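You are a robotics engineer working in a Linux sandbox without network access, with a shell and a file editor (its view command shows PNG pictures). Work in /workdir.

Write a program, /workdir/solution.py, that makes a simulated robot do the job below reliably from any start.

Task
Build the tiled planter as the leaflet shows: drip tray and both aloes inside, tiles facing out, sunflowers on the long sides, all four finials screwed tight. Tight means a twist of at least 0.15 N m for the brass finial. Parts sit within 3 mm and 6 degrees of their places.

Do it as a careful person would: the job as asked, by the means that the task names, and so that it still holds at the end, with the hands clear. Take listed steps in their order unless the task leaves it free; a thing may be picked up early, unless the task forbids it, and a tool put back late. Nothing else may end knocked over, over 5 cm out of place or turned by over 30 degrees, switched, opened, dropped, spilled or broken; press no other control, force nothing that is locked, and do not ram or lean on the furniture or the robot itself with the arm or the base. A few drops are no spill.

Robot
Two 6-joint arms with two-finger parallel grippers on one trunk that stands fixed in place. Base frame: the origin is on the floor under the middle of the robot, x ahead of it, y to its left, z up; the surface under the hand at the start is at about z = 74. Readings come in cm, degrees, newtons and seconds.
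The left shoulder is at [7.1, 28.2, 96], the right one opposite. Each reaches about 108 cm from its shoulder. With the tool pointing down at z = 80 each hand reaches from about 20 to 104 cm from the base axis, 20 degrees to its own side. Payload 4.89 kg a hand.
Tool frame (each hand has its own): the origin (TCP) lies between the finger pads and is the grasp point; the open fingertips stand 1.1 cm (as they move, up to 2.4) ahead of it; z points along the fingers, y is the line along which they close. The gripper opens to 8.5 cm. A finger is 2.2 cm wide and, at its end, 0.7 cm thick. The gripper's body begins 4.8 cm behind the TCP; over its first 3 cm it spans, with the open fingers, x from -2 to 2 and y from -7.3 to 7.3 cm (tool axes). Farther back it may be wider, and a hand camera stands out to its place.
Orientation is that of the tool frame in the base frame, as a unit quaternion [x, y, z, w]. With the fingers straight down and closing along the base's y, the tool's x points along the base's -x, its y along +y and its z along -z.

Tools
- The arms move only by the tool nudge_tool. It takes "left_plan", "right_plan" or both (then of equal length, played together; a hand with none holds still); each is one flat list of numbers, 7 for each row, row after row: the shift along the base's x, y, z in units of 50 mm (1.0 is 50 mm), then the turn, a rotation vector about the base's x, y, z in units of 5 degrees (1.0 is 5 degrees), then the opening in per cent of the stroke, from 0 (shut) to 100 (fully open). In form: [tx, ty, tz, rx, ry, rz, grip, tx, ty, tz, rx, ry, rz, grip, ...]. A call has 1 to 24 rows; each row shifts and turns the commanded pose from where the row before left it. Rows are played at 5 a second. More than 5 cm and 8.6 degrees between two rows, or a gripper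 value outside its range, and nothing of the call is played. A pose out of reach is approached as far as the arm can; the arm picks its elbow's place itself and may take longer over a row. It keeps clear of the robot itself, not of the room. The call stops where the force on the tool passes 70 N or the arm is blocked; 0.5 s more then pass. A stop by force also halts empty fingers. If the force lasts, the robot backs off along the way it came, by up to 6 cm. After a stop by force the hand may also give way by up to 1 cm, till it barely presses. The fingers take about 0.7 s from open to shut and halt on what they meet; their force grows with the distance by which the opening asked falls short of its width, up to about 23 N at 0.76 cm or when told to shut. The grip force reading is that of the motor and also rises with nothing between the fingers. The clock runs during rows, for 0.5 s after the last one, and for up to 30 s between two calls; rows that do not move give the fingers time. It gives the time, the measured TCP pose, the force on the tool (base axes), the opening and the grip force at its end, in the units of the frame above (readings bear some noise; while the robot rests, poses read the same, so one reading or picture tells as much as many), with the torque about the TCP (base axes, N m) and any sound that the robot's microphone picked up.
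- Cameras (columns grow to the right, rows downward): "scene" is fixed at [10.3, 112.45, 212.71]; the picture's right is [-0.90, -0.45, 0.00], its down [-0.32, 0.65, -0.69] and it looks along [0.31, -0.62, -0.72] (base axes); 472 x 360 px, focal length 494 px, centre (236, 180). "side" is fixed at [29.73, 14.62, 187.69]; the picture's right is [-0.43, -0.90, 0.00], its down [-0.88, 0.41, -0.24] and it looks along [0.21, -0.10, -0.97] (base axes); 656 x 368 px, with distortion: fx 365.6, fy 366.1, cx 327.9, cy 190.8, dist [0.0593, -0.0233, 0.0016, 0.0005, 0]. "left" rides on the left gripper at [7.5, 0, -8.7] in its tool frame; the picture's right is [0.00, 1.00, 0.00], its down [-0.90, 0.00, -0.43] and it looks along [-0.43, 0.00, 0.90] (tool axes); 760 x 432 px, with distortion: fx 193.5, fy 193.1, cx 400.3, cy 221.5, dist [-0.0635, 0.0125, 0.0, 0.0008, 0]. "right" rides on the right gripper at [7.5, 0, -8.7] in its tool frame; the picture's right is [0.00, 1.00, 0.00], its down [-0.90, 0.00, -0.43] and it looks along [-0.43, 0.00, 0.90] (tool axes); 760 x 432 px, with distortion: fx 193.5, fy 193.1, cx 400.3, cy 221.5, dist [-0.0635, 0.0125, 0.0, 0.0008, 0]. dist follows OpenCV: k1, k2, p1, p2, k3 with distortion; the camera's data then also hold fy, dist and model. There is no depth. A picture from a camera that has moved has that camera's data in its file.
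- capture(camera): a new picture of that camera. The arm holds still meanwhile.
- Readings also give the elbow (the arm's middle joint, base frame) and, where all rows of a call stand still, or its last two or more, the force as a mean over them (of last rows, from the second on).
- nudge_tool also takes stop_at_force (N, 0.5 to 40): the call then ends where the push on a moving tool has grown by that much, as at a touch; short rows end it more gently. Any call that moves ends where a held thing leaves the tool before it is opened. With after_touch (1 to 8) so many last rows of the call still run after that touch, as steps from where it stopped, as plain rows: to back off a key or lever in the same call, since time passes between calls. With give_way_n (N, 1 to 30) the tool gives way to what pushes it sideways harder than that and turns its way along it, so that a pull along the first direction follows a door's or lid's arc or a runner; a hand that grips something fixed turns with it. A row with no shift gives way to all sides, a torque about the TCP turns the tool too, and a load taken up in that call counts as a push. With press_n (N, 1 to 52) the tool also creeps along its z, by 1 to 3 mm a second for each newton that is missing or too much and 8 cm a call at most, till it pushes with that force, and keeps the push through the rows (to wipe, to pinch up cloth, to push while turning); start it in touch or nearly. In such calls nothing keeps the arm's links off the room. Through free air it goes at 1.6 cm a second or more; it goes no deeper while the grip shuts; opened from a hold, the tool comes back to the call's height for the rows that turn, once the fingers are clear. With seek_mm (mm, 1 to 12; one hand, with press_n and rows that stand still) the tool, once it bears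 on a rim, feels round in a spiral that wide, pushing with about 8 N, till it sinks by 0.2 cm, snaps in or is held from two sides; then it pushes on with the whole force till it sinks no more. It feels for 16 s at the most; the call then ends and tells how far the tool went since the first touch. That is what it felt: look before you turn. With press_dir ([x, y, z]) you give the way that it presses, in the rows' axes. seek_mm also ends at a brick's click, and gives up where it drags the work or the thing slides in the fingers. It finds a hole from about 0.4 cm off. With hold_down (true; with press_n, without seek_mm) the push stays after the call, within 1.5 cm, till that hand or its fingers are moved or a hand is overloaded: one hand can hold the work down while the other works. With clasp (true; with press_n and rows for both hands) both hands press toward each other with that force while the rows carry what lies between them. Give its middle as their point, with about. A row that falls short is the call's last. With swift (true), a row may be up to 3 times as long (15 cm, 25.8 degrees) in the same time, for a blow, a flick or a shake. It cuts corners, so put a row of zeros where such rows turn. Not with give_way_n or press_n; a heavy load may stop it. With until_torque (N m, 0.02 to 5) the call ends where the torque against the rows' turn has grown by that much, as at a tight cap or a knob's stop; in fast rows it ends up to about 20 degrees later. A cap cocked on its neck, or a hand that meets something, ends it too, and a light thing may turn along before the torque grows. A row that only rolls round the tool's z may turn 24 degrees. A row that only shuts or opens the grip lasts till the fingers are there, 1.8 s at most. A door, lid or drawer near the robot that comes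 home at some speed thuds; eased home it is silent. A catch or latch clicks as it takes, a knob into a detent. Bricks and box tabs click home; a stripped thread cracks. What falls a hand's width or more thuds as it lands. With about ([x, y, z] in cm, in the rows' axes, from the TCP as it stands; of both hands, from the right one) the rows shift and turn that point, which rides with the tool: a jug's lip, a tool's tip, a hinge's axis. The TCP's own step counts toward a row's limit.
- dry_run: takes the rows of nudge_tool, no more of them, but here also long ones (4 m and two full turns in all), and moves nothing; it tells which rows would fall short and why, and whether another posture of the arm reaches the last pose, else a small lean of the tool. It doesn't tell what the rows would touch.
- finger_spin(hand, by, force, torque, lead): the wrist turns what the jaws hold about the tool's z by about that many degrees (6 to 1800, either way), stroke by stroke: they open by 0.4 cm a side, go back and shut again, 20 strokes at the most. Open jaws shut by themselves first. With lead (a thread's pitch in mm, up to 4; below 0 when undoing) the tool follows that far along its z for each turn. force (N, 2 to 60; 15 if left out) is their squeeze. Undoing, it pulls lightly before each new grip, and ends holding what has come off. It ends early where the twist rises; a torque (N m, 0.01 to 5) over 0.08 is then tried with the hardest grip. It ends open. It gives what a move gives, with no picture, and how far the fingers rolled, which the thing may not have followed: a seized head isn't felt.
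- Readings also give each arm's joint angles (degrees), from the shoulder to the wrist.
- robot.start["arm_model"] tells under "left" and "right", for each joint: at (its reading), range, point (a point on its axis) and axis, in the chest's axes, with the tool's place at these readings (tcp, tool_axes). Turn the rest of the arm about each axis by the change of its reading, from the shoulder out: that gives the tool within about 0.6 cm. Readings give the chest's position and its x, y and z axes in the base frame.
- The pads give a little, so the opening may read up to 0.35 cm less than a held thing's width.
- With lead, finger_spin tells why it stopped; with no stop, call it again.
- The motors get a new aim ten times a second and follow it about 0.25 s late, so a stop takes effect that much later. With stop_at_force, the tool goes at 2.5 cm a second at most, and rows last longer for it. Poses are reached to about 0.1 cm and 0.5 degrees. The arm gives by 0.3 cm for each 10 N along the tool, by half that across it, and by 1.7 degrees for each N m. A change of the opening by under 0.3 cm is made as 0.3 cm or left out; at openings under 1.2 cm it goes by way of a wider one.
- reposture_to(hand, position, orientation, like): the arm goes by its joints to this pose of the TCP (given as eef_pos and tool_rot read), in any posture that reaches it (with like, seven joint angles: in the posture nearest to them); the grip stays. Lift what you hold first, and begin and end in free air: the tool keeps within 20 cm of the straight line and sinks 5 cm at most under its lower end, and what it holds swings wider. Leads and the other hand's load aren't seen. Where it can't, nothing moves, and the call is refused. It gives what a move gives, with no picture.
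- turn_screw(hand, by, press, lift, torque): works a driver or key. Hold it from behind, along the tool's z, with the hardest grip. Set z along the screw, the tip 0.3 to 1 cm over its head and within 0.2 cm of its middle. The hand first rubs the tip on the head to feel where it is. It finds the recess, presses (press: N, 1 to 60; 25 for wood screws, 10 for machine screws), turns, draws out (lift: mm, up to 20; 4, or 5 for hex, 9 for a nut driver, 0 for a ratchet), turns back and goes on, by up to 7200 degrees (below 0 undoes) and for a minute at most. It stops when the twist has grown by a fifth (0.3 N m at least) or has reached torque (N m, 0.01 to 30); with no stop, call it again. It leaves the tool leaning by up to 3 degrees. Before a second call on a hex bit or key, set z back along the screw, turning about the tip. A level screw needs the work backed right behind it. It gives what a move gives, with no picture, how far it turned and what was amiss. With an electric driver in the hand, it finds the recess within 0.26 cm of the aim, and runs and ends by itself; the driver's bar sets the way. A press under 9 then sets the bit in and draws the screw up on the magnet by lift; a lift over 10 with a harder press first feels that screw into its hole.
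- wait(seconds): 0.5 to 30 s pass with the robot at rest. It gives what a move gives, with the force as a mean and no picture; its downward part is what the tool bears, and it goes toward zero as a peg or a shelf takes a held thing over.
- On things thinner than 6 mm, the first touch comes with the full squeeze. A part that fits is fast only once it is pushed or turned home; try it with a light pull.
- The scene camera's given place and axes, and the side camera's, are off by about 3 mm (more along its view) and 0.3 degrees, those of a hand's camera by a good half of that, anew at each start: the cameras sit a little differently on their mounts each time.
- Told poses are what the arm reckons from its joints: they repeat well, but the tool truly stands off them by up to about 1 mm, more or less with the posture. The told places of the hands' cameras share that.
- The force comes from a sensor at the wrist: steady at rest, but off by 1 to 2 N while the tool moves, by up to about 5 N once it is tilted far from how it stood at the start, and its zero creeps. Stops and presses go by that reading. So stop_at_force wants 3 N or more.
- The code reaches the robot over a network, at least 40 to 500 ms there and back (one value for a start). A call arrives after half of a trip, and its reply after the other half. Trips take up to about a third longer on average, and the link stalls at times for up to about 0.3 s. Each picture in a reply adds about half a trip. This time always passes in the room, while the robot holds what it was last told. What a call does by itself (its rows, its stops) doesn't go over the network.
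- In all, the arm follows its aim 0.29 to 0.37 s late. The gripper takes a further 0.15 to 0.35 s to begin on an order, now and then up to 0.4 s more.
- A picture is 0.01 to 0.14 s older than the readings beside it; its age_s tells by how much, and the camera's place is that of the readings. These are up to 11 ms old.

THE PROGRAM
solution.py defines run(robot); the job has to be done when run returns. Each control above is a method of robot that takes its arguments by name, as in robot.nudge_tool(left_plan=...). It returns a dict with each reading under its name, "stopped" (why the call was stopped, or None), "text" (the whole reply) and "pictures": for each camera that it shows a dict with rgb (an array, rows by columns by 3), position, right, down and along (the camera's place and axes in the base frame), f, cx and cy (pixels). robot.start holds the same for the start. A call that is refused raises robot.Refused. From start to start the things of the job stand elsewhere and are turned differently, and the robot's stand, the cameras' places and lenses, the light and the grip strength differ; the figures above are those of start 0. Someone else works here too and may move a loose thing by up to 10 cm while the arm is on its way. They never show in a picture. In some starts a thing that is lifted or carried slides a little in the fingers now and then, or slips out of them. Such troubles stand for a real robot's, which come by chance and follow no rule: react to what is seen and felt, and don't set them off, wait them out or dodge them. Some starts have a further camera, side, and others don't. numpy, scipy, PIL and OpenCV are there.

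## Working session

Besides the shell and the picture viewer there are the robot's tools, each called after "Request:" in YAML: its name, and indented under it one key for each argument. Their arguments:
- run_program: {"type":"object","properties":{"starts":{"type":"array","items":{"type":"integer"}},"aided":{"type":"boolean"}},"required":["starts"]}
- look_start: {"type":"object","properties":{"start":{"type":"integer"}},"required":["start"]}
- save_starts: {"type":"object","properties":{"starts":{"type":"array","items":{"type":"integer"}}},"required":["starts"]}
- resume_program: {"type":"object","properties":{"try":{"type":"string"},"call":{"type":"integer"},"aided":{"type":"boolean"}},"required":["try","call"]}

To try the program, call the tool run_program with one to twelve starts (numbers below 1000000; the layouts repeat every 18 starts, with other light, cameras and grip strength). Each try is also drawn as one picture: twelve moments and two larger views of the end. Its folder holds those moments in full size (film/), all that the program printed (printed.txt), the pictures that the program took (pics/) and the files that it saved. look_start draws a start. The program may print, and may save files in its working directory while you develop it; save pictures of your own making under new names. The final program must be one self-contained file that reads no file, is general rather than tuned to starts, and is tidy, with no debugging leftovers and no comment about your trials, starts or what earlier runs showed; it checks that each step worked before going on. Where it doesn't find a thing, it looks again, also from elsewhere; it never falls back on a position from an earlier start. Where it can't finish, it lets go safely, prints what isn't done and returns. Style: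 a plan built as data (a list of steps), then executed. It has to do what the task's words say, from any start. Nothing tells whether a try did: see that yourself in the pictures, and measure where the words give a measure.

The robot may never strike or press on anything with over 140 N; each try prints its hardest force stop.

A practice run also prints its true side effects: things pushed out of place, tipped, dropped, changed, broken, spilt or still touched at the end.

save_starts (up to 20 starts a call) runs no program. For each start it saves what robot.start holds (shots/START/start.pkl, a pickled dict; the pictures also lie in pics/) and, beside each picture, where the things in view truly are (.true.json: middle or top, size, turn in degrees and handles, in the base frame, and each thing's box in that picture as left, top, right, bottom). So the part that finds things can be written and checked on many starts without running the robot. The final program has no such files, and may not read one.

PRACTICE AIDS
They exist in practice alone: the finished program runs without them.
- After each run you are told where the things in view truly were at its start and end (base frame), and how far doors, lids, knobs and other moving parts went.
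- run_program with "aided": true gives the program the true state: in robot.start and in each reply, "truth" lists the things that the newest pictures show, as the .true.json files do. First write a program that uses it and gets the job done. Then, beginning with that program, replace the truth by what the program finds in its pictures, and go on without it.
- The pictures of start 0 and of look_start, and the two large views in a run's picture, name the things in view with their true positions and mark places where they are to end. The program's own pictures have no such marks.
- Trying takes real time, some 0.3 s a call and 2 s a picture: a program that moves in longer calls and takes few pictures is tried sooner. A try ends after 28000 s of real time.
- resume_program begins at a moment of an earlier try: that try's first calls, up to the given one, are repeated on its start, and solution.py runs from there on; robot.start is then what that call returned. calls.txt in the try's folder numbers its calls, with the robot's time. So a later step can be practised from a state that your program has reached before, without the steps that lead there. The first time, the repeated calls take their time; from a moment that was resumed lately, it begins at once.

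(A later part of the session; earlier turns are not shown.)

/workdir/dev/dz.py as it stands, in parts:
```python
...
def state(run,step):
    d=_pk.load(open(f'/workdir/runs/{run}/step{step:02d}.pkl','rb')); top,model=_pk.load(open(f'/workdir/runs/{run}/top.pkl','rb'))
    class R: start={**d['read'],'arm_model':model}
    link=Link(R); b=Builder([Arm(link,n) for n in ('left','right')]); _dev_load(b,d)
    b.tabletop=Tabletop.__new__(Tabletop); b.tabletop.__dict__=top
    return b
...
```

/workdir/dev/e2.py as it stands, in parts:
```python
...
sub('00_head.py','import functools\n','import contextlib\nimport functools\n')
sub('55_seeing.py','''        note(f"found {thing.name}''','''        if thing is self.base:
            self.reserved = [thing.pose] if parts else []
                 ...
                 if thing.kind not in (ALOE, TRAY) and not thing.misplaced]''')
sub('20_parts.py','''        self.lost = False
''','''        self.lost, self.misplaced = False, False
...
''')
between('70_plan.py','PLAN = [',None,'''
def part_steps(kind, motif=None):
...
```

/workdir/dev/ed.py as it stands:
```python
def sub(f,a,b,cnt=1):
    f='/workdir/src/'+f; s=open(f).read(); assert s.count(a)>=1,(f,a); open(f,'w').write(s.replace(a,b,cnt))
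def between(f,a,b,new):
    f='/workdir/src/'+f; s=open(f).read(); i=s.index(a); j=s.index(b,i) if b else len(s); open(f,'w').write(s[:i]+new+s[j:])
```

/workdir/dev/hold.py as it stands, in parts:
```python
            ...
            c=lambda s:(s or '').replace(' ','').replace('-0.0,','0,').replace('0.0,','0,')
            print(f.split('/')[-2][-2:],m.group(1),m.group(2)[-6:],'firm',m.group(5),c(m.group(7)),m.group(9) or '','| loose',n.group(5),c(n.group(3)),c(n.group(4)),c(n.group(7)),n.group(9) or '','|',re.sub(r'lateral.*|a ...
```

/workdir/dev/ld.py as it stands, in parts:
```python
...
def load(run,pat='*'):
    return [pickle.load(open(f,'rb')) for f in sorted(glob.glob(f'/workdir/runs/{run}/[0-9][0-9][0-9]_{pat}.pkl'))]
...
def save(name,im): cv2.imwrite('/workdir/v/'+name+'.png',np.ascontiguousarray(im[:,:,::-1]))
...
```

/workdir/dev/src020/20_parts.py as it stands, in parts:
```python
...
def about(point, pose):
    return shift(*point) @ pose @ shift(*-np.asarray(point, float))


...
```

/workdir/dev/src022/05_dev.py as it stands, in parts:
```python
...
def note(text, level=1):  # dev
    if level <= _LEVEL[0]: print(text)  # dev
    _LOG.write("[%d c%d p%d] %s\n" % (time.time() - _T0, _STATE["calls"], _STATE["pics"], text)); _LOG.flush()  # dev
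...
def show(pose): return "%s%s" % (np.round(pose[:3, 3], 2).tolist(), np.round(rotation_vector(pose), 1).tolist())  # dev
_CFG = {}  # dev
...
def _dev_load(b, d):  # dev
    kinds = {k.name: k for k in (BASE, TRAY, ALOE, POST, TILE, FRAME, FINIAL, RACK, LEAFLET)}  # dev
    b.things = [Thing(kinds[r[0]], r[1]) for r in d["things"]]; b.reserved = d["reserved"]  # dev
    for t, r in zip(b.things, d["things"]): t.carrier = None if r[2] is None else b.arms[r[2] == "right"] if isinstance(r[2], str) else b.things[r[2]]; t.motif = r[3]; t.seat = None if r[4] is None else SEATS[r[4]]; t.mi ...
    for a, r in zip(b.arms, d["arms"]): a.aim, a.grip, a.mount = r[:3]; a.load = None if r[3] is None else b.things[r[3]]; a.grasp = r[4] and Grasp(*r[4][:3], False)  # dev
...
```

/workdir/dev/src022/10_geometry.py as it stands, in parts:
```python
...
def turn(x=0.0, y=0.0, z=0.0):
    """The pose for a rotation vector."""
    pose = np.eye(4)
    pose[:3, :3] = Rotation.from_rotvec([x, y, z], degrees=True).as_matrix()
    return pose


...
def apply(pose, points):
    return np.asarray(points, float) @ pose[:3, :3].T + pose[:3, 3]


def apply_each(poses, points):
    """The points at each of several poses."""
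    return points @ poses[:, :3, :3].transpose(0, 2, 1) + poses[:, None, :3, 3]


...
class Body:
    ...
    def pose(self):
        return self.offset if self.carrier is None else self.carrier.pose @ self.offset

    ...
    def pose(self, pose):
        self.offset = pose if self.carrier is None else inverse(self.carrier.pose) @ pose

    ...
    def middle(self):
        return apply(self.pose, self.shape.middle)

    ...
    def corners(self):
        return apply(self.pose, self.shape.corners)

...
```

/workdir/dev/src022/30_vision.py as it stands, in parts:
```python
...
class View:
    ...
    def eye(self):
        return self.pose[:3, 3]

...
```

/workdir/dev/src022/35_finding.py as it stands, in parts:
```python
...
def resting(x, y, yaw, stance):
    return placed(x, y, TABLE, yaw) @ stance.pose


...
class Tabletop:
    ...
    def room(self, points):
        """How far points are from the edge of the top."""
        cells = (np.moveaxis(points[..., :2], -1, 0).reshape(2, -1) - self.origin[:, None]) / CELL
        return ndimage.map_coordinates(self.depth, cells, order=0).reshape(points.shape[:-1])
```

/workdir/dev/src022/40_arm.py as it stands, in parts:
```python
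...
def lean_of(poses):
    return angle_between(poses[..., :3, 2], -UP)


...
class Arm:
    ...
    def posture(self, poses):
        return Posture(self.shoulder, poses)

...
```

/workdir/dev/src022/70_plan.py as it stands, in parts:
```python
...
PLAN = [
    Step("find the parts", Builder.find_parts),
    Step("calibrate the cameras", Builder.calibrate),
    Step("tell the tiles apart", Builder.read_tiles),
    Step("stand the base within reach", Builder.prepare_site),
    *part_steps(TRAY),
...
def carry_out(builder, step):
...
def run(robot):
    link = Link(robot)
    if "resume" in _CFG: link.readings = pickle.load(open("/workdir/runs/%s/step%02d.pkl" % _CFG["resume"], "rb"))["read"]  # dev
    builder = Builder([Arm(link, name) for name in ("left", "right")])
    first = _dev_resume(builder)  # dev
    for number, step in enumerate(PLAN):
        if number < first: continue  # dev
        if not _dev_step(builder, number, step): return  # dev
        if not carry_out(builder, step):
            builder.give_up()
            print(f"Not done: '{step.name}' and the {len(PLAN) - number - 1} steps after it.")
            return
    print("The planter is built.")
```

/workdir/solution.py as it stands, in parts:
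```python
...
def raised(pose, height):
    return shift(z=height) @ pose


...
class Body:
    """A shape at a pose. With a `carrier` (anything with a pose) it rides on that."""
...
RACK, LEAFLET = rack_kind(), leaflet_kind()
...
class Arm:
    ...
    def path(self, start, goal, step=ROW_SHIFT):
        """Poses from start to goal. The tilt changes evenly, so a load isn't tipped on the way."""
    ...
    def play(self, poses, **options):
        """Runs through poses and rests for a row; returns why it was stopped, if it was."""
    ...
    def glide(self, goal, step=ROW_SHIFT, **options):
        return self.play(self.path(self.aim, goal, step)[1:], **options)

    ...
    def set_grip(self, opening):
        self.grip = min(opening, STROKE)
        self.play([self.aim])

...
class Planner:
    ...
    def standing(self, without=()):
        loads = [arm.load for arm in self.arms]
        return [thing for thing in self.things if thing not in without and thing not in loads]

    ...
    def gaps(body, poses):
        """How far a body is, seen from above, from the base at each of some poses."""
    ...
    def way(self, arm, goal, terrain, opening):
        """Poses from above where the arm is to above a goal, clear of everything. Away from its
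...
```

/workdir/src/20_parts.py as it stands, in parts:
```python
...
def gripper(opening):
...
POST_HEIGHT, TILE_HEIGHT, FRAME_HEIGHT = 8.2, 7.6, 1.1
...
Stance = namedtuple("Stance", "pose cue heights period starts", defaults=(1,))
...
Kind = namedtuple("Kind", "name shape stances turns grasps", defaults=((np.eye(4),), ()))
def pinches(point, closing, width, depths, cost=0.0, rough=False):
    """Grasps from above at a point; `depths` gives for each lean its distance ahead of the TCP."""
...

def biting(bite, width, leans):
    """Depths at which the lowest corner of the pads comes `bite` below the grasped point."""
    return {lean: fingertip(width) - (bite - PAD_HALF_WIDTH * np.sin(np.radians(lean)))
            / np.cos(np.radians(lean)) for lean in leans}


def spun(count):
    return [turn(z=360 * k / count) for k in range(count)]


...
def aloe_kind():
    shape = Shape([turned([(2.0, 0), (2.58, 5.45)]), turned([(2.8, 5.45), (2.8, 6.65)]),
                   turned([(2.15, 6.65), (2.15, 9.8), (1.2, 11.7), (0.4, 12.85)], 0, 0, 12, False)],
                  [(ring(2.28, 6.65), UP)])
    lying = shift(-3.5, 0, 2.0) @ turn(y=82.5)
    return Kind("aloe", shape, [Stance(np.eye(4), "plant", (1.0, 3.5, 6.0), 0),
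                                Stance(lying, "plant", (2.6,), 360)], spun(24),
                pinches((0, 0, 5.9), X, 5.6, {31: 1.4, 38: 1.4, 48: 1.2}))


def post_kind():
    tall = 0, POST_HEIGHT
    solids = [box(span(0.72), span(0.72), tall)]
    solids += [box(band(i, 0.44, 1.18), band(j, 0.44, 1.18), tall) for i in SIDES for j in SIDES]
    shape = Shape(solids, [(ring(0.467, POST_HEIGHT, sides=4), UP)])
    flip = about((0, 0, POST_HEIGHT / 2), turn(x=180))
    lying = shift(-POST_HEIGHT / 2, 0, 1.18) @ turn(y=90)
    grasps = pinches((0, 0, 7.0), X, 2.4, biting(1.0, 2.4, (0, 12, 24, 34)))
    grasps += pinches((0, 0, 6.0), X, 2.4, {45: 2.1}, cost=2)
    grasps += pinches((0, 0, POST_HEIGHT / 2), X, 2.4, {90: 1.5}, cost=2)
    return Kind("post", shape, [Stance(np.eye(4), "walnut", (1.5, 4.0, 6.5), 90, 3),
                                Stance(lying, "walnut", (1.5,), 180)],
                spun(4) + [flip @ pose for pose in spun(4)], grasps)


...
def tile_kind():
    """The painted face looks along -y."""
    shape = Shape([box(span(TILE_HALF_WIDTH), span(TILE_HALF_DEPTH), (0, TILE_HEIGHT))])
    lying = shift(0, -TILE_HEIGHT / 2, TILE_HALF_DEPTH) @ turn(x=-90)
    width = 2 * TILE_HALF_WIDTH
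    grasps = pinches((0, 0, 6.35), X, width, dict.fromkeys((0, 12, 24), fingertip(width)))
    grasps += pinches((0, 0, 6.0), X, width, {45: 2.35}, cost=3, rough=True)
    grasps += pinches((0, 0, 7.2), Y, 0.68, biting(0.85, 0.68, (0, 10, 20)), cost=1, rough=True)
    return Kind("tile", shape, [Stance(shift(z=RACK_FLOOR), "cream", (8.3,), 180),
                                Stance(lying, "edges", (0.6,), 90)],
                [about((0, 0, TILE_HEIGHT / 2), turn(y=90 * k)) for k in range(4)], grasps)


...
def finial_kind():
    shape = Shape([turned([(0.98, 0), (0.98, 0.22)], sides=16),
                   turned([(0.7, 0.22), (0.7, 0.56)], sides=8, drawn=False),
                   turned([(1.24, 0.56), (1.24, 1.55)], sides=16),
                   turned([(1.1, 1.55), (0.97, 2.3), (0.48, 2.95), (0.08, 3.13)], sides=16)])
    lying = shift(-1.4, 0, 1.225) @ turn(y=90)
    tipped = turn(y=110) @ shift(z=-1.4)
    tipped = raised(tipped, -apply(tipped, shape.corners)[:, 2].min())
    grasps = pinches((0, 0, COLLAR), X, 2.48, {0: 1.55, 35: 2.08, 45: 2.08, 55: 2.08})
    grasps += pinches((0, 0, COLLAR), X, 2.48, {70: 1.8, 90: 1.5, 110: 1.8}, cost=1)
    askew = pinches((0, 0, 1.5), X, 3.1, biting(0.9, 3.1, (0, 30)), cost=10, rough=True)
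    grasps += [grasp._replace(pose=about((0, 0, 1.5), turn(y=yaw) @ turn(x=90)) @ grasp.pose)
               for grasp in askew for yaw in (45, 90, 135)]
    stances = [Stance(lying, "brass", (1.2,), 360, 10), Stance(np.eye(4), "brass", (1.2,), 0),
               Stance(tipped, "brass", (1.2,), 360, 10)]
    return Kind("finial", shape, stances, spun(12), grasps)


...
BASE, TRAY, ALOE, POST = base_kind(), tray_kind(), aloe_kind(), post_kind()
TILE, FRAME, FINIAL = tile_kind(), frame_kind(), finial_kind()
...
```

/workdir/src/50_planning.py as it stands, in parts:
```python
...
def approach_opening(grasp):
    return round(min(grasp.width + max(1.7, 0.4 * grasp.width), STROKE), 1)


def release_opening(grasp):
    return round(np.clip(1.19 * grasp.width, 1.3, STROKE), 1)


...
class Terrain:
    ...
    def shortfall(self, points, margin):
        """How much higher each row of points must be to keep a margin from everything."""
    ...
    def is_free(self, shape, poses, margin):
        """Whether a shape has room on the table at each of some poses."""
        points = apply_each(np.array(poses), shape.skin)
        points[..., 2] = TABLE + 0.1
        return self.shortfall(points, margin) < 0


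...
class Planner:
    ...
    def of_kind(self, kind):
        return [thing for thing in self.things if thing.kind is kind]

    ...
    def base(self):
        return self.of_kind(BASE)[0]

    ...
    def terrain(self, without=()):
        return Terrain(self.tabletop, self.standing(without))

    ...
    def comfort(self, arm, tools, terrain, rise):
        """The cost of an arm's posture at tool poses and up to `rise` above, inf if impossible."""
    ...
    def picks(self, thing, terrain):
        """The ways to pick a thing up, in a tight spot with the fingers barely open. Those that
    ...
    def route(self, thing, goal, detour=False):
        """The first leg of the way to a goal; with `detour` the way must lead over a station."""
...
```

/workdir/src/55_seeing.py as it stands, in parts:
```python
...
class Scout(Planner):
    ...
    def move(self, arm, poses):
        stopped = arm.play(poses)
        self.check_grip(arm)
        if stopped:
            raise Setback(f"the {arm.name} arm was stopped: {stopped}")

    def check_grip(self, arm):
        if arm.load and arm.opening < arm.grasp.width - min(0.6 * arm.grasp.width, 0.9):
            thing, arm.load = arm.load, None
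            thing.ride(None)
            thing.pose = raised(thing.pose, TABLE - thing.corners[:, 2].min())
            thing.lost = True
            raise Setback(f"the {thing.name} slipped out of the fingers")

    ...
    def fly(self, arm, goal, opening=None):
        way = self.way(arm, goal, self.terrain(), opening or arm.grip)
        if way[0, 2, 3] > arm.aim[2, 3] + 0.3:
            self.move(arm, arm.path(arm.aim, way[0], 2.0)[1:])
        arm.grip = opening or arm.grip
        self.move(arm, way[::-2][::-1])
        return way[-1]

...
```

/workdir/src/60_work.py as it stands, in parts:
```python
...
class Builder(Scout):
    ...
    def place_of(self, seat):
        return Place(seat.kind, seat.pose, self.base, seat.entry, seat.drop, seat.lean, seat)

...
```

```bash
cd /workdir; for r in runs/023_start*; do echo "$r: $(grep -E 'insert frame|misfit frame' $r/log.txt | sed -E 's/^\[[^]]*\] +//; s/ lateral.*//; s/score.*//; s/insert frame //; s/misfit frame//' | head -12| tr '\n' '|' | cut -c1-250)"; done; grep -B1 -A1 ASKEW runs/023_start*/log.txt | grep "grasp opening" | sed -E 's/.*start([0-9]+).*opening ([0-9.]+).*/\1:\2/' | tr '\n' ' '; echo; grep -B8 "SETBACK.*met something" runs/023_start80/log.txt | cut -c1-230
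```

```text
runs/023_start67: left 0.81|left -0.11| [0.0, -0.02, 0.14][-0.0, -0.1, -0.0] |left 2.31|left -0.03| [-0.01, -0.07, 0.09][0.1, 0.0, 0.0] |
runs/023_start76: left 2.26|left 1.71|left 1.13|left -0.07| [0.02, 0.13, 0.13][0.5, 0.0, -0.1] |left 2.27|left -0.08| [0.04, 0.01, 0.12][-0.4, -0.0, -0.2] |
runs/023_start79: left -0.09| [0.02, 0.04, 0.16][0.0, -0.1, 0.2] |left 0.06| [0.08, -0.03, 0.18][0.2, -0.0, -0.0] |
runs/023_start80: left 0.57|left -0.10| [0.03, 0.07, 0.15][0.2, 0.1, 0.1] |left 2.26|left 1.14|left -0.08| [0.02, -0.08, 0.13][-0.1, 0.0, -0.0] |
runs/023_start81: left 0.12| [-0.09, -0.04, 0.1][0.5, -0.1, -0.1] |left 2.27|left -0.05| [-0.05, -0.04, 0.12][-0.3, 0.2, -0.2] |
runs/023_start82: left 0.02| [-0.02, -0.06, 0.11][-0.2, -0.2, 0.1] |left -0.05| [0.08, -0.11, 0.16][0.2, -0.3, 0.1] |
runs/023_start83: left 2.17|left -0.12| [0.02, 0.1, 0.14][0.2, 0.2, 0.2] |left 0.57|left -0.07| [0.04, 0.04, 0.12][-0.2, 0.1, 0.2] |
runs/023_start84: 
runs/023_start85: left 2.18|left -0.04| [0.04, -0.1, 0.12][0.1, 0.1, -0.0] |left 2.14|left -0.01| [-0.07, -0.1, 0.12][0.1, 0.3, -0.0] |
runs/023_start86: left -0.03| [-0.08, -0.01, 0.14][-0.1, 0.1, -0.2] |left 1.15|left -0.05| [0.03, 0.0, 0.13][0.2, 0.0, -0.1] |
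runs/023_start87: left 2.29|left -0.09| [0.04, -0.08, 0.11][0.6, 0.2, -0.1] |left 2.23|left -0.05| [0.06, -0.05, 0.09][0.5, 0.3, -0.4] |
runs/023_start88: left 2.14|left -0.06| [-0.02, -0.04, 0.16][0.1, 0.1, -0.1] |left 2.29|left 0.19| [0.11, -0.07, 0.11][-0.2, -0.0, 0.4] |
67:3.11 67:2.59 76:3.12 76:3.07 79:3.08 79:3.08 80:3.08 80:2.43 81:3.07 81:2.69 82:3.07 82:3.12 83:3.04 83:3.13 85:3.13 85:3.09 86:3.13 86:3.13 87:3.08 87:3.12 88:3.11 88:3.11 
[1169 c527 p111] SETBACK fit frame 1 of 1: dev redo 
[1170 c527 p111] take frame [66.23, -12.7, 84.03][0.0, 0.0, 39.0] right lean 28 cost 18.0 to [72.0, -30.0, 74.0][0.0, 0.0, 39.0]
[1172 c528 p111]     right nudge [] t1010.9 [68.03, -14.93, 91.6][-66.3, -139.0, -16.3] o2.62 F[-0.1, -0.1, 0.1] M[0.0, -0.02, -0.05]   
[1173 c529 p112]   base [66.19, -12.72, 74.0][0.0, 0.0, 38.9] moved [-0.04, 0.0, 0.0][0.0, 0.0, -0.0] score 0.70 support 141 TRUTH d[0.09, -0.22, 0.05] yaw -0 tilt 0/0
[1174 c530 p112]     right nudge ['stop_'] t1012.3 [68.04, -14.93, 91.6][-66.3, -139.0, -16.3] o2.62 F[-0.2, -0.1, 0.3] M[-0.01, -0.04, -0.05]   
[1174 c531 p112]     right nudge ['stop_'] t1013.4 [68.03, -15.02, 91.52][-66.4, -139.1, -16.2] o2.58 F[0.0, 0.2, 0.4] M[-0.03, -0.01, -0.02]   
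[1175 c532 p112]     right nudge ['stop_'] t1014.5 [68.03, -15.05, 91.61][-66.0, -139.1, -16.8] o2.62 F[-0.6, -0.2, 0.3] M[0.03, -0.1, -0.08]   
[1179 c533 p112]     right nudge ['stop_'] t1017.7 [67.98, -14.99, 87.19][-66.2, -139.1, -16.8] o2.62 F[0.2, -0.3, 0.4] M[0.05, 0.0, -0.05] stopped in row 13 (right hand): the force on the tool changed by as much as was asked  
[1179 c533 p112] SETBACK fit frame 1 of 1: the fingers met something on their way to the frame 
```

```bash
cd /workdir; grep -A12 "SETBACK.*aloe slipped" runs/023_start67/log.txt | grep "found\|take" | cut -c1-200; cat > /tmp/t3.py <<'EOF'
import sys; sys.argv=['x']; __name__='x'
exec(open('/workdir/dev/dz.py').read())
b=state('023_start84',6); d=_pk.load(open('/workdir/runs/023_start84/look0200.pkl','rb')); _dev_load(b,d)
t=[a for a in b.of_kind(ALOE) if not a.seat][0]; print(show(t.pose), b.tabletop.wall)
for o in b.things:
    if np.linalg.norm(o.middle-t.middle)<25: print(o.name, o.middle.round(1))
ter=b.terrain([t]); print(b.picks(t,ter).keys())
for n,g in enumerate(ALOE.grasps):
    tools=t.pose@np.array(ALOE.turns)@g.pose; ok=lean_of(tools)<57
    if ok.any():
        tl=tools[ok]; print(n, lean_of(tl).round(0), ter.shortfall(apply_each(tl,gripper(approach_opening(g)).skin),0.05).round(1), ter.shortfall(apply_each(tl,gripper(release_opening(g)).skin),0.05).round(1),[b.comfort(a,tl,ter,9).round(0) for a in b.arms[1:]], b.arms[1].posture(tl).roll.round(0))
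EOF
export OMP_NUM_THREADS=1; python3 /tmp/t3.py; python3 - <<'EOF'
from PIL import Image
a=[Image.open(f'/workdir/runs/023_start84/pics/{n}_right.png') for n in ('279','282')]
im=Image.new('RGB',(1520,432)); [im.paste(x,(760*i,0)) for i,x in enumerate(a)]; im.save('/workdir/v/a84.png')
EOF
```

```text
[532 c157 p40] found aloe at [62.39, -15.84, 74.0][0.0, 0.0, 0.0] TRUTH d[-0.21, -0.04, 0.02] yaw -1 tilt 0/0
[533 c157 p40] take aloe [48.62, -19.43, 74.0][0.0, 0.0, 0.0] right lean 31 cost 5.8 to [71.45, -7.54, 76.2][0.0, 0.0, 146.4]
[66.18, -26.0, 76.0][71.0, 58.8, -80.9] -58.800000000000196
aloe [ 65.  -32.3  76.8]
dict_keys([])
0 [56. 53. 52. 53. 56.] [ 0.3 -0.7 -1.9 -0.7  0.3] [ 0.2 -0.6 -1.6 -0.6  0.2] [array([inf, inf, inf, inf, inf])] [ 99. 104. 110. 115. 121.]
1 [56. 53. 52. 53. 56.] [ 0.3 -0.7 -1.9 -0.7  0.3] [ 0.2 -0.6 -1.6 -0.6  0.2] [array([inf, inf, inf, inf, inf])] [-81. -76. -70. -65. -59.]
2 [56. 53. 52. 53. 56.] [ 0.3 -0.7 -1.9 -0.7  0.3] [ 0.2 -0.6 -1.6 -0.6  0.2] [array([inf, inf, inf, inf, inf])] [-81. -76. -70. -65. -59.]
3 [56. 53. 52. 53. 56.] [ 0.3 -0.7 -1.9 -0.7  0.3] [ 0.2 -0.6 -1.6 -0.6  0.2] [array([inf, inf, inf, inf, inf])] [ 99. 104. 110. 115. 121.]
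4 [51. 46. 44. 46. 51.] [ 0.2 -0.8 -2.  -0.8  0.2] [ 0.2 -0.7 -1.7 -0.7  0.2] [array([inf, inf, inf, inf, inf])] [ 96. 100. 105. 109. 113.]
5 [51. 46. 44. 46. 51.] [ 0.2 -0.8 -2.  -0.8  0.2] [ 0.2 -0.7 -1.7 -0.7  0.2] [array([inf, inf, inf, inf, inf])] [-84. -80. -75. -71. -67.]
6 [51. 46. 44. 46. 51.] [ 0.2 -0.8 -2.  -0.8  0.2] [ 0.2 -0.7 -1.7 -0.7  0.2] [array([inf, inf, inf, inf, inf])] [-84. -80. -75. -71. -67.]
7 [51. 46. 44. 46. 51.] [ 0.2 -0.8 -2.  -0.8  0.2] [ 0.2 -0.7 -1.7 -0.7  0.2] [array([inf, inf, inf, inf, inf])] [ 96. 100. 105. 109. 113.]
8 [53. 43. 37. 35. 37. 43. 53.] [ 1.1  0.2 -0.8 -1.9 -0.8  0.2  1.1] [ 1.   0.2 -0.6 -1.6 -0.6  0.2  1. ] [array([inf, inf, inf, inf, inf, inf, inf])] [-91. -88. -85. -82. -78. -75. -73.]
9 [53. 43. 37. 35. 37. 43. 53.] [ 1.1  0.2 -0.8 -1.9 -0.8  0.2  1.1] [ 1.   0.2 -0.6 -1.6 -0.6  0.2  1. ] [array([inf, inf, inf, inf, inf, inf, inf])] [ 89.  92.  95.  98. 102. 105. 107.]
10 [53. 43. 37. 35. 37. 43. 53.] [ 1.1  0.2 -0.8 -1.9 -0.8  0.2  1.1] [ 1.   0.2 -0.6 -1.6 -0.6  0.2  1. ] [array([inf, inf, inf, inf, inf, inf, inf])] [ 89.  92.  95.  98. 102. 105. 107.]
11 [53. 43. 37. 35. 37. 43. 53.] [ 1.1  0.2 -0.8 -1.9 -0.8  0.2  1.1] [ 1.   0.2 -0.6 -1.6 -0.6  0.2  1. ] [array([inf, inf, inf, inf, inf, inf, inf])] [-91. -88. -85. -82. -78. -75. -73.]
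```

View /workdir/v/a84.png

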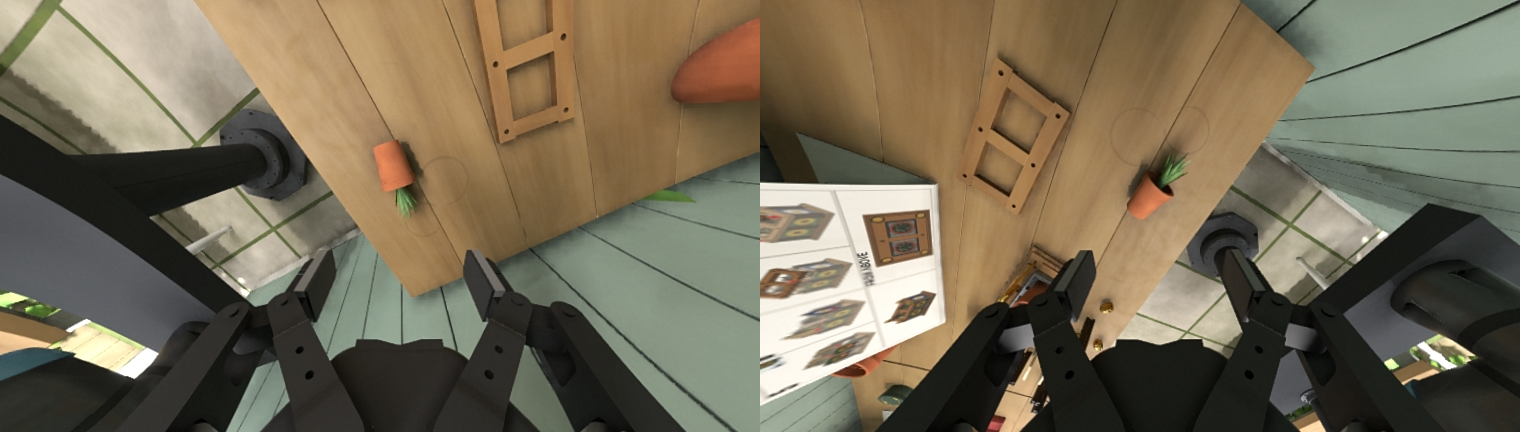

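```bash
cd /workdir/dev; python3 - <<'EOF'
from ed import *
sub('20_parts.py','''    return Kind("aloe", shape, [Stance(np.eye(4), "plant", (1.0, 3.5, 6.0), 0),
                                Stance(lying, "plant", (2.6,), 360)], spun(24),
                pinches((0, 0, 5.9), X, 5.6, {31: 1.4, 38: 1.4, 48: 1.2}))
''','''    grasps = pinches((0, 0, 5.9), X, 5.6, {31: 1.4, 38: 1.4, 48: 1.2})
    grasps += pinches((0, 0, 5.9), X, 5.6, {82: 0.9, 107: 0.9}, cost=4, rough=True)
    return Kind("aloe", shape, [Stance(np.eye(4), "plant", (1.0, 3.5, 6.0), 0),
                                Stance(lying, "plant", (2.6,), 360)], spun(24), grasps)
''')
EOF
cat > dz2.py <<'EOF'
# dead zones anywhere on the table
import sys; A=sys.argv[1:]; __name__='x'
exec(open('/workdir/dev/dz.py').read())
kn,step,si,N=A[0],int(A[1]),int(A[2]),int(A[3]); kind={'finial':FINIAL,'post':POST,'tile':TILE,'aloe':ALOE,'tray':TRAY,'frame':FRAME}[kn]
rng=np.random.default_rng(1); bad=[]; n=0; ts=[]
for run in ['023_start%d'%i for i in (67,76,79,80,81,82,83,86,87,88)]:
    b=state(run,step); seat=PLAN[step].arguments[0]; t=next(x for x in b.of_kind(kind) if not x.seat); p0=t.middle; k=0
    while k<N:
        p=p0+(b.base.middle-p0)*rng.uniform(0,.6)+rng.normal(0,6,3); t.pose=resting(p[0],p[1],rng.uniform(0,360),kind.stances[si]); ter=b.terrain([t])
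        if not ter.is_free(kind.shape,[t.pose],0.05)[0] or b.tabletop.room(t.corners).min()<0: continue
        k+=1; n+=1; t0=time.time(); leg=b.route(t,b.place_of(seat)); ts.append(time.time()-t0)
        if not leg.pick:
            near=min((o for o in b.things if o is not t),key=lambda o:cKDTree(apply(o.pose,o.shape.skin)[:,:2]).query(t.corners[:,:2])[0].min())
            bad.append('%s %s %s %s %.1f'%(run[9:],t.middle[:2].round(0),'picks' if b.picks(t,ter) else '-',near.kind.name,cKDTree(apply(near.pose,near.shape.skin)[:,:2]).query(t.corners[:,:2])[0].min()))
print(kn,si,len(bad),'of',n,'t %.1f max %.1f'%(np.mean(ts),max(ts)),bad)
EOF
export OMP_NUM_THREADS=1 OPENBLAS_NUM_THREADS=1; (timeout 550 python3 dz2.py aloe 6 1 5; timeout 300 python3 dz2.py aloe 6 0 5 )2>&1 | tail -4 & (timeout 280 python3 dz2.py post 9 1 6; timeout 280 python3 dz2.py tile 14 1 6) 2>&1 | tail -4; wait
```

```text
aloe 1 0 of 50 t 0.2 max 0.5 []
aloe 0 0 of 50 t 0.2 max 0.2 []
post 1 16 of 60 t 0.6 max 3.7 ['67 [74. 21.] - tile 2.1', '67 [73. 20.] - rack 0.4', '67 [78.  6.] - base 3.4', '79 [73. 15.] - tile 1.5', '80 [62. 21.] - post 0.9', '81 [69. 15.] - rack 0.4', '81 [61. 10.] - tile 1.3', '82 [80. 37.] - post 4.6', '82 [90. 26.] - tile 1.5', '82 [101.  22.] - leaflet 4.8', '83 [74. 25.] - rack 0.5', '83 [80. 29.] - post 3.0', '83 [87. 22.] - post 2.1', '86 [83. 12.] - rack 3.5', '87 [72. 26.] - tile 2.8', '88 [73. 33.] - tile 3.6']
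tile 1 19 of 60 t 0.3 max 0.5 ['67 [49.  9.] - rack 1.7', '67 [81.  3.] - base 1.7', '79 [79. 11.] - finial 1.3', '79 [85.  6.] - leaflet 2.9', '79 [86. 14.] - rack 0.7', '79 [83. 14.] - tile 0.2', '79 [85.  8.] - leaflet 1.8', '80 [78. -1.] - base 0.3', '80 [97. 21.] - rack 9.5', '80 [81. -2.] - base 1.8', '80 [81.  1.] - leaflet 2.6', '80 [65.  6.] - rack 0.5', '80 [79. -2.] - base 0.9', '81 [81. -1.] - leaflet 0.8', '81 [81.  6.] - leaflet 1.9', '83 [64.  7.] - base 1.9', '87 [59.  6.] - base 0.7', '87 [62.  7.] - base 2.2', '88 [53. 17.] - finial 0.1']
```

```bash
cd /workdir/dev; python3 - <<'EOF'
from ed import *
sub('20_parts.py','''def biting(bite, width, leans):''','''def askew(height, width, depths, yaws):
    """Rough grasps for a part that lies in a tight spot. The line along which they close is turned
    by each of `yaws` from across the part toward along it."""
    point = 0, 0, height
    return [grasp._replace(pose=about(point, turn(y=yaw) @ turn(x=90)) @ grasp.pose)
            for grasp in pinches(point, X, width, depths, cost=10, rough=True) for yaw in yaws]


def biting(bite, width, leans):''')
between('20_parts.py','    askew = pinches((0, 0, 1.5)','    stances = [Stance(lying, "brass"','''    grasps += askew(1.5, 3.1, biting(0.9, 3.1, (0, 30)), (45, 90, 135))
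''')
sub('20_parts.py','''    return Kind("post", shape,''','''    grasps += askew(7.1, 2.4, biting(0.8, 2.4, (0, 25)), (0,))
    grasps += askew(POST_HEIGHT / 2, POST_HEIGHT, biting(0.8, POST_HEIGHT, (0, 25)), (90,))
    return Kind("post", shape,''')
sub('20_parts.py','''    return Kind("tile", shape,''','''    for height in (TILE_HEIGHT / 2, 5.8):
        grasps += askew(height, width, biting(0.22, width, (0, 20)), (0,))
    return Kind("tile", shape,''')
EOF
export OMP_NUM_THREADS=1 OPENBLAS_NUM_THREADS=1; (timeout 550 python3 dz2.py post 9 1 6 )2>&1 | tail -4 & (timeout 550 python3 dz2.py tile 14 1 6) 2>&1 | tail -4; wait; cd ..; python3 dev/sl.py 023
```

```text
tile 1 1 of 60 t 1.3 max 2.0 ['87 [59.  6.] - base 0.7']
post 1 2 of 60 t 1.5 max 5.7 ['81 [69. 15.] - rack 0.4', '88 [73. 33.] - tile 3.6']
start67 tray dt 3.0 row 5 moved 9 up 13 togo 26 landed 7 from hand, z 0.0, 33 from base
start67 aloe dt 2.7 row 4 moved 4 up 10 togo 8 landed 4 from hand, z 0.0, 12 from base
start82 frame dt 2.8 row 4 moved 9 up 13 togo 36 landed 8 from hand, z 0.0, 44 from base
start82 finial dt 1.2 row None moved 0 up 2 togo 17 landed 3 from hand, z 1.7, 25 from base
start82 finial dt 3.1 row 6 moved 1 up 4 togo 4 landed 5 from hand, z 1.7, 22 from base
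start84 aloe dt 4.1 row 8 moved 10 up 14 togo 30 landed 7 from hand, z 2.0, 32 from base
start87 post dt 1.9 row 3 moved 0 up 2 togo 34 landed 0 from hand, z 0.0, 39 from base
```

```bash
cd /workdir; cat >> src/05_dev.py <<'EOF'
def _dev_drop(b, arm, way):  # dev
    thing = arm.load; counts = _CFG.get("drop", {})  # dev
    if not thing or thing.kind.name not in counts or len(way) < 8 or not b.reserved or not b.pending or arm.grasp.rough: return  # dev
    counts[thing.kind.name] -= 1  # dev
    if counts[thing.kind.name]: return  # dev
    rng = np.random.default_rng(int(abs(arm.aim[0, 3]) * 1e6) % 9973); far = [k for k in range(2, len(way)) if b.gaps(Body(thing.shape, way[k] @ thing.offset), [b.base.pose])[0] > 5 and all(np.linalg.norm(way[k, :2, 3] - o.middle[:2]) > o.shape.radius * 0.6 + 4 for o in b.standing() if o.kind in (RACK, TILE, POST, ALOE, FRAME))]  # dev
    if not far: counts[thing.kind.name] = 1; return  # dev
    k = far[rng.integers(len(far))]; b.move(arm, arm.path(arm.aim, way[0], 2.0)[1:]); b.move(arm, way[:k + 1]); a = rng.uniform(0, 6.28)  # dev
    arm.glide(raised(about(arm.aim[:3, 3], turn(28 * np.cos(a), 28 * np.sin(a))) @ arm.aim, 2)); note(f"DROP {thing.name} {show(thing.pose)}")  # dev
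    arm.set_grip(arm.opening + 1.5); arm.play([arm.aim] * 3); arm.glide(raised(arm.aim, 3)); arm.set_grip(0.0); b.check_grip(arm)  # dev
EOF
cd dev; python3 - <<'EOF'
from ed import *
sub('55_seeing.py','''        if way[0, 2, 3] > arm.aim[2, 3] + 0.3:''','''        _dev_drop(self, arm, way)  # dev
        if way[0, 2, 3] > arm.aim[2, 3] + 0.3:''')
sub('70_plan.py','''        if not carry_out(builder, step):
''','''        if _CFG.get("goon") and not carry_out(builder, step): print("FAILED", step.name); [setattr(t, "lost", False) for t in builder.things]; continue  # dev
        elif _CFG.get("goon"): continue  # dev
        if not carry_out(builder, step):
''')
EOF
cd ..; python3 dev/build.py '{"drop":{"aloe":1,"post":3,"tile":2},"goon":1,"until":17}'; python3 -m py_compile solution.py; cat src/35_finding.py
```

```text
# ---------------------------------------------------------------------------------------------
# Finding things on the table
# ---------------------------------------------------------------------------------------------

# Ranges of brightness, redness and yellowness, relative to the table's wood.
COLOURS = {
    "wood": [((-0.8, 0.4), (-0.14, 0.2), (-0.14, 0.14))],
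    "walnut": [((-3, -0.4), (-0.3, 0.14), (-0.4, 0.04))],
    "cream": [((0.2, 3), (-0.33, -0.07), (-0.29, -0.05))],
    "zinc": [((-0.7, 0.7), (-0.6, -0.28), (-0.6, -0.26))],
    "paper": [((0.1, 3), (-0.5, -0.18), (-0.5, -0.22))],
    "plant": [((-1.2, 0.4), (0.26, 2), (-0.1, 0.3)), ((-1.5, 0.3), (-2, -0.46), (-0.13, 0.25))],
    "brass": [((-1.2, 1.5), (-0.3, 0.3), (0.12, 2))],
    "sunflower": [((-1.5, 0.5), (-2, -0.36), (-0.17, 2)), ((-1.5, 1), (-2, 0.2), (0.17, 2))],
    "daisy": [((-1.5, 0.5), (-1.0, -0.05), (-2, -0.36))],
}
MOTIFS = {"sunflower": 4, "daisy": 2}
CELL = 0.3

# Grades for the share of a shape's edges that are found in the pictures.
FAINT_FIT, FAIR_FIT, SURE_FIT, GOOD_FIT = 0.33, 0.4, 0.5, 0.62


def likeness(tints, colour):
    """From 0 to 1: how well tints match a colour."""
    softness = np.float32([0.2, 0.08, 0.08])
    return np.max([np.clip(0.5 + np.minimum(tints - low, high - tints) / softness, 0, 1).min(-1)
                   for low, high in (np.float32(ranges).T for ranges in COLOURS[colour])], axis=0)


def edge_field(images):
    """Edges as complex numbers: the doubled direction, with a length that saturates at 1."""
    slopes = [cv2.Sobel(image, cv2.CV_32F, 0, 1) + 1j * cv2.Sobel(image, cv2.CV_32F, 1, 0)
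              for image in images]
    return sum(slope ** 2 for slope in slopes) / (sum(abs(slope) ** 2 for slope in slopes) + 0.08)


def resting(x, y, yaw, stance):
    return placed(x, y, TABLE, yaw) @ stance.pose


def guesses(kind, stances, x, y, yaw):
    return [Thing(kind, resting(x, y, yaw + stance.period * k / stance.starts, stance))
            for stance in stances for k in range(stance.starts)]


def overlaps(thing, others):
    inner = thing.middle + 0.6 * (thing.skin[::3] - thing.middle)
    return any(np.mean(other.distance(inner) < 0) > 0.1 for other in neighbours(thing, others))


def best_views(body, views, count):
    def worth(view):
        shown = view.shows(view.project(body.skin[::7])).mean()
        return shown ** 2 / np.linalg.norm(view.eye - body.middle)
    return [view for view in sorted(views, key=worth, reverse=True)[:count] if worth(view) > 0]


def neighbours(body, bodies):
    reach = body.shape.radius + 14
    return [other for other in bodies if other is not body
            and np.linalg.norm(other.middle - body.middle) < reach + other.shape.radius]


def stance_of(thing):
    """The stance that a thing is nearest to."""
    ups = (thing.pose @ np.array(thing.kind.turns))[:, 2, :3]
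    return max(thing.kind.stances or BASE.stances,
               key=lambda stance: abs(ups @ stance.pose[2, :3]).max())


def resting_freedom(body, spread, sway=0.0):
    """The freedom of a thing on the table; `sway` allows for errors in height and tilt."""
    twist = min(np.degrees(spread / np.linalg.norm(np.ptp(body.corners, axis=0)[:2])) * 2.5, 20)
    if not stance_of(body).period:
        twist = 0
    return Freedom([body], "pose", [spread, spread, sway, 2 * sway, 2 * sway, twist],
                   shift(*body.middle))


def search_grid(freedom):
    """Steps to try along a freedom's first two axes."""
    steps = np.linspace(-1.5, 1.5, 9)
    return np.pad(lattice(steps, steps), ((0, 0), (0, freedom.size - 2)))


def fit_resting(body, views, others, spread, reach):
    freedom = resting_freedom(body, spread)
    return Fit([(body, view) for view in views], [freedom], neighbours(body, others), reach,
               search_grid(freedom))


def best_guess(trials, views, others, spread=0.4, reach=(6, 3, 2)):
    scores = [fit_resting(thing, views, others, spread, reach).score for thing in trials]
    return max(scores), trials[np.argmax(scores)]


def rack_under(tiles):
    """The rack lies under the row of tiles, across them."""
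    middles = np.array([tile.middle for tile in tiles])
    along = np.linalg.svd(middles[:, :2] - middles[:, :2].mean(0))[2][0]
    ends = middles[[np.argmin(middles[:, :2] @ along), np.argmax(middles[:, :2] @ along)]]
    return Thing(RACK, placed(*ends.mean(0)[:2], TABLE, np.degrees(np.arctan2(*along[::-1]))))


def paint_shares(pose, views, others):
    """For the face of a tile that looks along the pose's -y: the share of each motif's colours,
    and how well the face is seen (0 to 1)."""
    face = lattice(np.linspace(-3.2, 3.2, 15), [-TILE_HALF_DEPTH], np.linspace(0.6, 7.0, 15))
    points = apply(pose, face)
    shares, total = np.zeros(len(MOTIFS)), 0.0
    for view in views:
        pixels, sight = view.project(points), view.eye - points
        facing = unit(sight) @ -pose[:3, 1]
        shown = view.shows(pixels) & (facing > 0.25)
        for other in others:
            shown[shown] = ~other.hides(points[shown], view.eye, -0.1)
        weights = (facing * 400 / np.sum(sight ** 2, 1))[shown]
        tints = view.tints(pixels[shown])
        shares += [weights @ likeness(tints, motif) for motif in MOTIFS]
        total += weights.sum()
    return shares / (total + 3), total / (total + 3)


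def read_motif(tile, views, others):
    """Names a tile's flower if it shows, and turns its pose so that -y is the painted face."""
    poses = tile.pose, tile.pose @ turn(z=180)
    shares = np.array([paint_shares(pose, views, neighbours(tile, others))[0] for pose in poses])
    side, motif = np.unravel_index(shares.argmax(), shares.shape)
    note(f"   motif {shares.round(2).tolist()}", 2)  # dev
    if shares.max() > 0.15 + np.sort(shares, axis=None)[-2]:
        tile.motif, tile.pose = list(MOTIFS)[motif], poses[side]


class Board:
    """A part of the table as seen from above, pieced together from several views."""

    def __init__(self, views, xs, ys):
        self.views = views
        self.xs, self.ys = np.arange(*xs, CELL), np.arange(*ys, CELL)
        self.size = len(self.xs), len(self.ys)

    def masks(self, known):
        return [view.screened | view.cover(known) for view in self.views]

    def layer(self, height, cue, masks):
        """The mean over the views of a cue at a height, and the views' total weight."""
        points = lattice(self.xs, self.ys, [TABLE + height]).astype(np.float32)
        total, weights = 0.0, 0.0
        for view, mask in zip(self.views, masks):
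            sight = view.eye - points
            steep = sight[:, 2] / np.linalg.norm(sight, axis=1)
            near = steep > 0.38
            pixels = np.full((len(points), 2), -9.0)
            pixels[near] = view.project(points[near])
            weight = (view.shows(pixels, mask) * steep ** 2).reshape(self.size)
            tints = view.tints(pixels).reshape(*self.size, 3)
            if cue == "edges":
                weight = cv2.erode(weight, np.ones((3, 3)))
                total = total + weight * edge_field(cv2.split(tints))
            else:
                total = total + weight * likeness(tints, cue)
            weights = weights + weight
        return total / (weights + 0.1), weights

    @staticmethod
    def stencil(kind, stance, height, yaw):
        """What the cue should look like around the thing's place, at one height."""
        count = int((kind.shape.radius + 3) / CELL)
        steps = np.arange(-count, count + 1) * CELL
        points = apply(inverse(turn(z=yaw) @ stance.pose), lattice(steps, steps, [height]))
        inside = (kind.shape.distance(points) < 0).reshape(len(steps), -1).astype(np.float32)
        if stance.cue == "edges":
            field = edge_field([cv2.GaussianBlur(inside, (0, 0), 0.7)])
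            return field / abs(field).sum()
        around = cv2.dilate(inside, np.ones((9, 9))) - cv2.dilate(inside, np.ones((3, 3)))
        return inside / inside.sum() - 0.6 * around / around.sum()

    def peaks(self, kind, stance, masks, tabletop):
        """The likeliest places of a kind in a stance, as (evidence, x, y, yaw)."""
        layers = [self.layer(height, stance.cue, masks)[0] for height in stance.heights]
        margin = int((kind.shape.radius + 3) / CELL)
        padded = [fft.next_fast_len(n + margin) for n in self.size]
        spectra = [fft.fft2(layer.astype(np.complex64), padded) for layer in layers]
        pitch = min(15, 40 / kind.shape.radius + 1.5)
        yaws = np.arange(0, stance.period, pitch) if stance.period and stance.starts == 1 else [0]
        best, best_yaw = np.full(self.size, -1.0), np.zeros(self.size)
        for yaw in yaws:
            stencils = [self.stencil(kind, stance, height, yaw) for height in stance.heights]
            product = sum(spectrum * fft.fft2(stencil, padded).conj()
                          for spectrum, stencil in zip(spectra, stencils))
            score = np.roll(fft.ifft2(product).real, margin, (0, 1))[:self.size[0], :self.size[1]]
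            best_yaw[score > best] = yaw
            best = np.maximum(best, score)
        best /= len(layers)
        best[tabletop.room(lattice(self.xs, self.ys)).reshape(self.size) == 0] = 0
        apart = max(11, 2 * int(np.ptp(kind.shape.corners[:, :2], axis=0).min() / CELL * 0.8) + 1)
        i, j = np.nonzero((best == ndimage.maximum_filter(best, min(apart, 31))) & (best > 0.1))
        return sorted(zip(best[i, j], self.xs[i], self.ys[j], best_yaw[i, j]), reverse=True)

    def find(self, kind, count, known, stances, tabletop, least):
        """Up to `count` things of a kind that aren't among the known ones, the surest first."""
        masks = self.masks(known)
        candidates = []
        for stance in stances if count else ():
            for evidence, x, y, yaw in self.peaks(kind, stance, masks, tabletop)[:count + 7]:
                trials = guesses(kind, [stance], x, y, yaw)
                score, thing = best_guess(trials, best_views(trials[0], self.views, 4), known)
                candidates.append((score + evidence / 2, score, thing))
        found = []
        for _, score, thing in sorted(candidates, key=lambda candidate: -candidate[0]):
            note(f"   {kind.name} {score:.2f} {2 * (_ - score):.2f} {thing.middle.round(1)}", 2)  # dev
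            if len(found) < count and score > least and not overlaps(thing, known + found):
                found.append(thing)
        for tile in found if kind is TILE else ():
            read_motif(tile, self.views, known + found)
        return found

    def find_leaflet(self):
        """The leaflet's foot is a line with paper behind it, and wood before it and at its ends."""
        paper, wood = (np.float32(self.layer(0.0, cue, self.masks([]))[0])
                       for cue in ("paper", "wood"))
        steps = np.arange(-90, 91) * CELL
        places = []
        for yaw in np.arange(-30, 31, 3.0):
            u, v, _ = apply(turn(z=-yaw), lattice(steps, steps, [0])).T.reshape(3, len(steps), -1)
            along = abs(v) < LEAFLET_HALF_WIDTH
            behind, before = abs(u - 1.5) < 1.5, abs(u + 1) < 1
            strips = [(paper - wood, along & behind), (wood, along & before),
                      (wood, ~along & (abs(v) < LEAFLET_HALF_WIDTH + 3) & behind)]
            score = np.prod([cv2.filter2D(image, -1, np.float32(strip / strip.sum())).clip(0)
                             for image, strip in strips], axis=0)
            i, j = np.unravel_index(score.argmax(), self.size)
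            places.append((score[i, j], self.xs[i], self.ys[j], yaw))
        _, x, y, yaw = max(places)
        leaflet = Thing(LEAFLET, placed(x, y, TABLE, yaw))
        note(f"leaflet {show(leaflet.pose)} {_:.2f}", 2)  # dev
        fit = fit_resting(leaflet, self.views, [], 0.8, (8, 4, 3))
        note(f"leaflet {show(leaflet.pose)} {fit.score:.2f}", 2)  # dev
        return [leaflet] if fit.score > FAIR_FIT / 2 else []


class Tabletop:
    """The table's top, the wall at its right end, and the clutter at its back."""

    CLUTTER_HEIGHT = 12.0

    def __init__(self, board):
        self.origin = np.array([board.xs[0], board.ys[0]])
        wood, weights = board.layer(0.0, "wood", board.masks([]))
        bare = ndimage.binary_opening((wood > 0.4) & (weights > 0.25), iterations=3)
        patches, _ = ndimage.label(bare)
        sizes = np.bincount(patches.ravel())
        rows, columns = np.nonzero((patches > 0) & (sizes[patches] > 0.1 * sizes[1:].max()))
        top = cv2.fillConvexPoly(np.zeros(board.size, np.uint8),
                                 cv2.convexHull(np.int32(np.c_[columns, rows])), 1)
        self.depth = ndimage.distance_transform_edt(np.pad(top, 1))[1:-1, 1:-1] * CELL
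        self.wall = board.ys[int(np.percentile(columns, 0.2))] - 1.5
        self.back_rows = board.xs > board.xs[int(np.percentile(rows, 0.5))] + 40
        self.clutter = np.zeros(board.size, np.float32)

    def find_clutter(self, board, known):
        wood, weights = board.layer(0.0, "wood", board.masks(known))
        clutter = ndimage.binary_opening((weights > 0.25) & (wood < 0.25), iterations=4)
        clutter &= self.back_rows[:, None] & (board.ys > self.wall + 3)
        self.clutter = np.float32(clutter * (TABLE + self.CLUTTER_HEIGHT))

    def room(self, points):
        """How far points are from the edge of the top."""
        cells = (np.moveaxis(points[..., :2], -1, 0).reshape(2, -1) - self.origin[:, None]) / CELL
        return ndimage.map_coordinates(self.depth, cells, order=0).reshape(points.shape[:-1])
```

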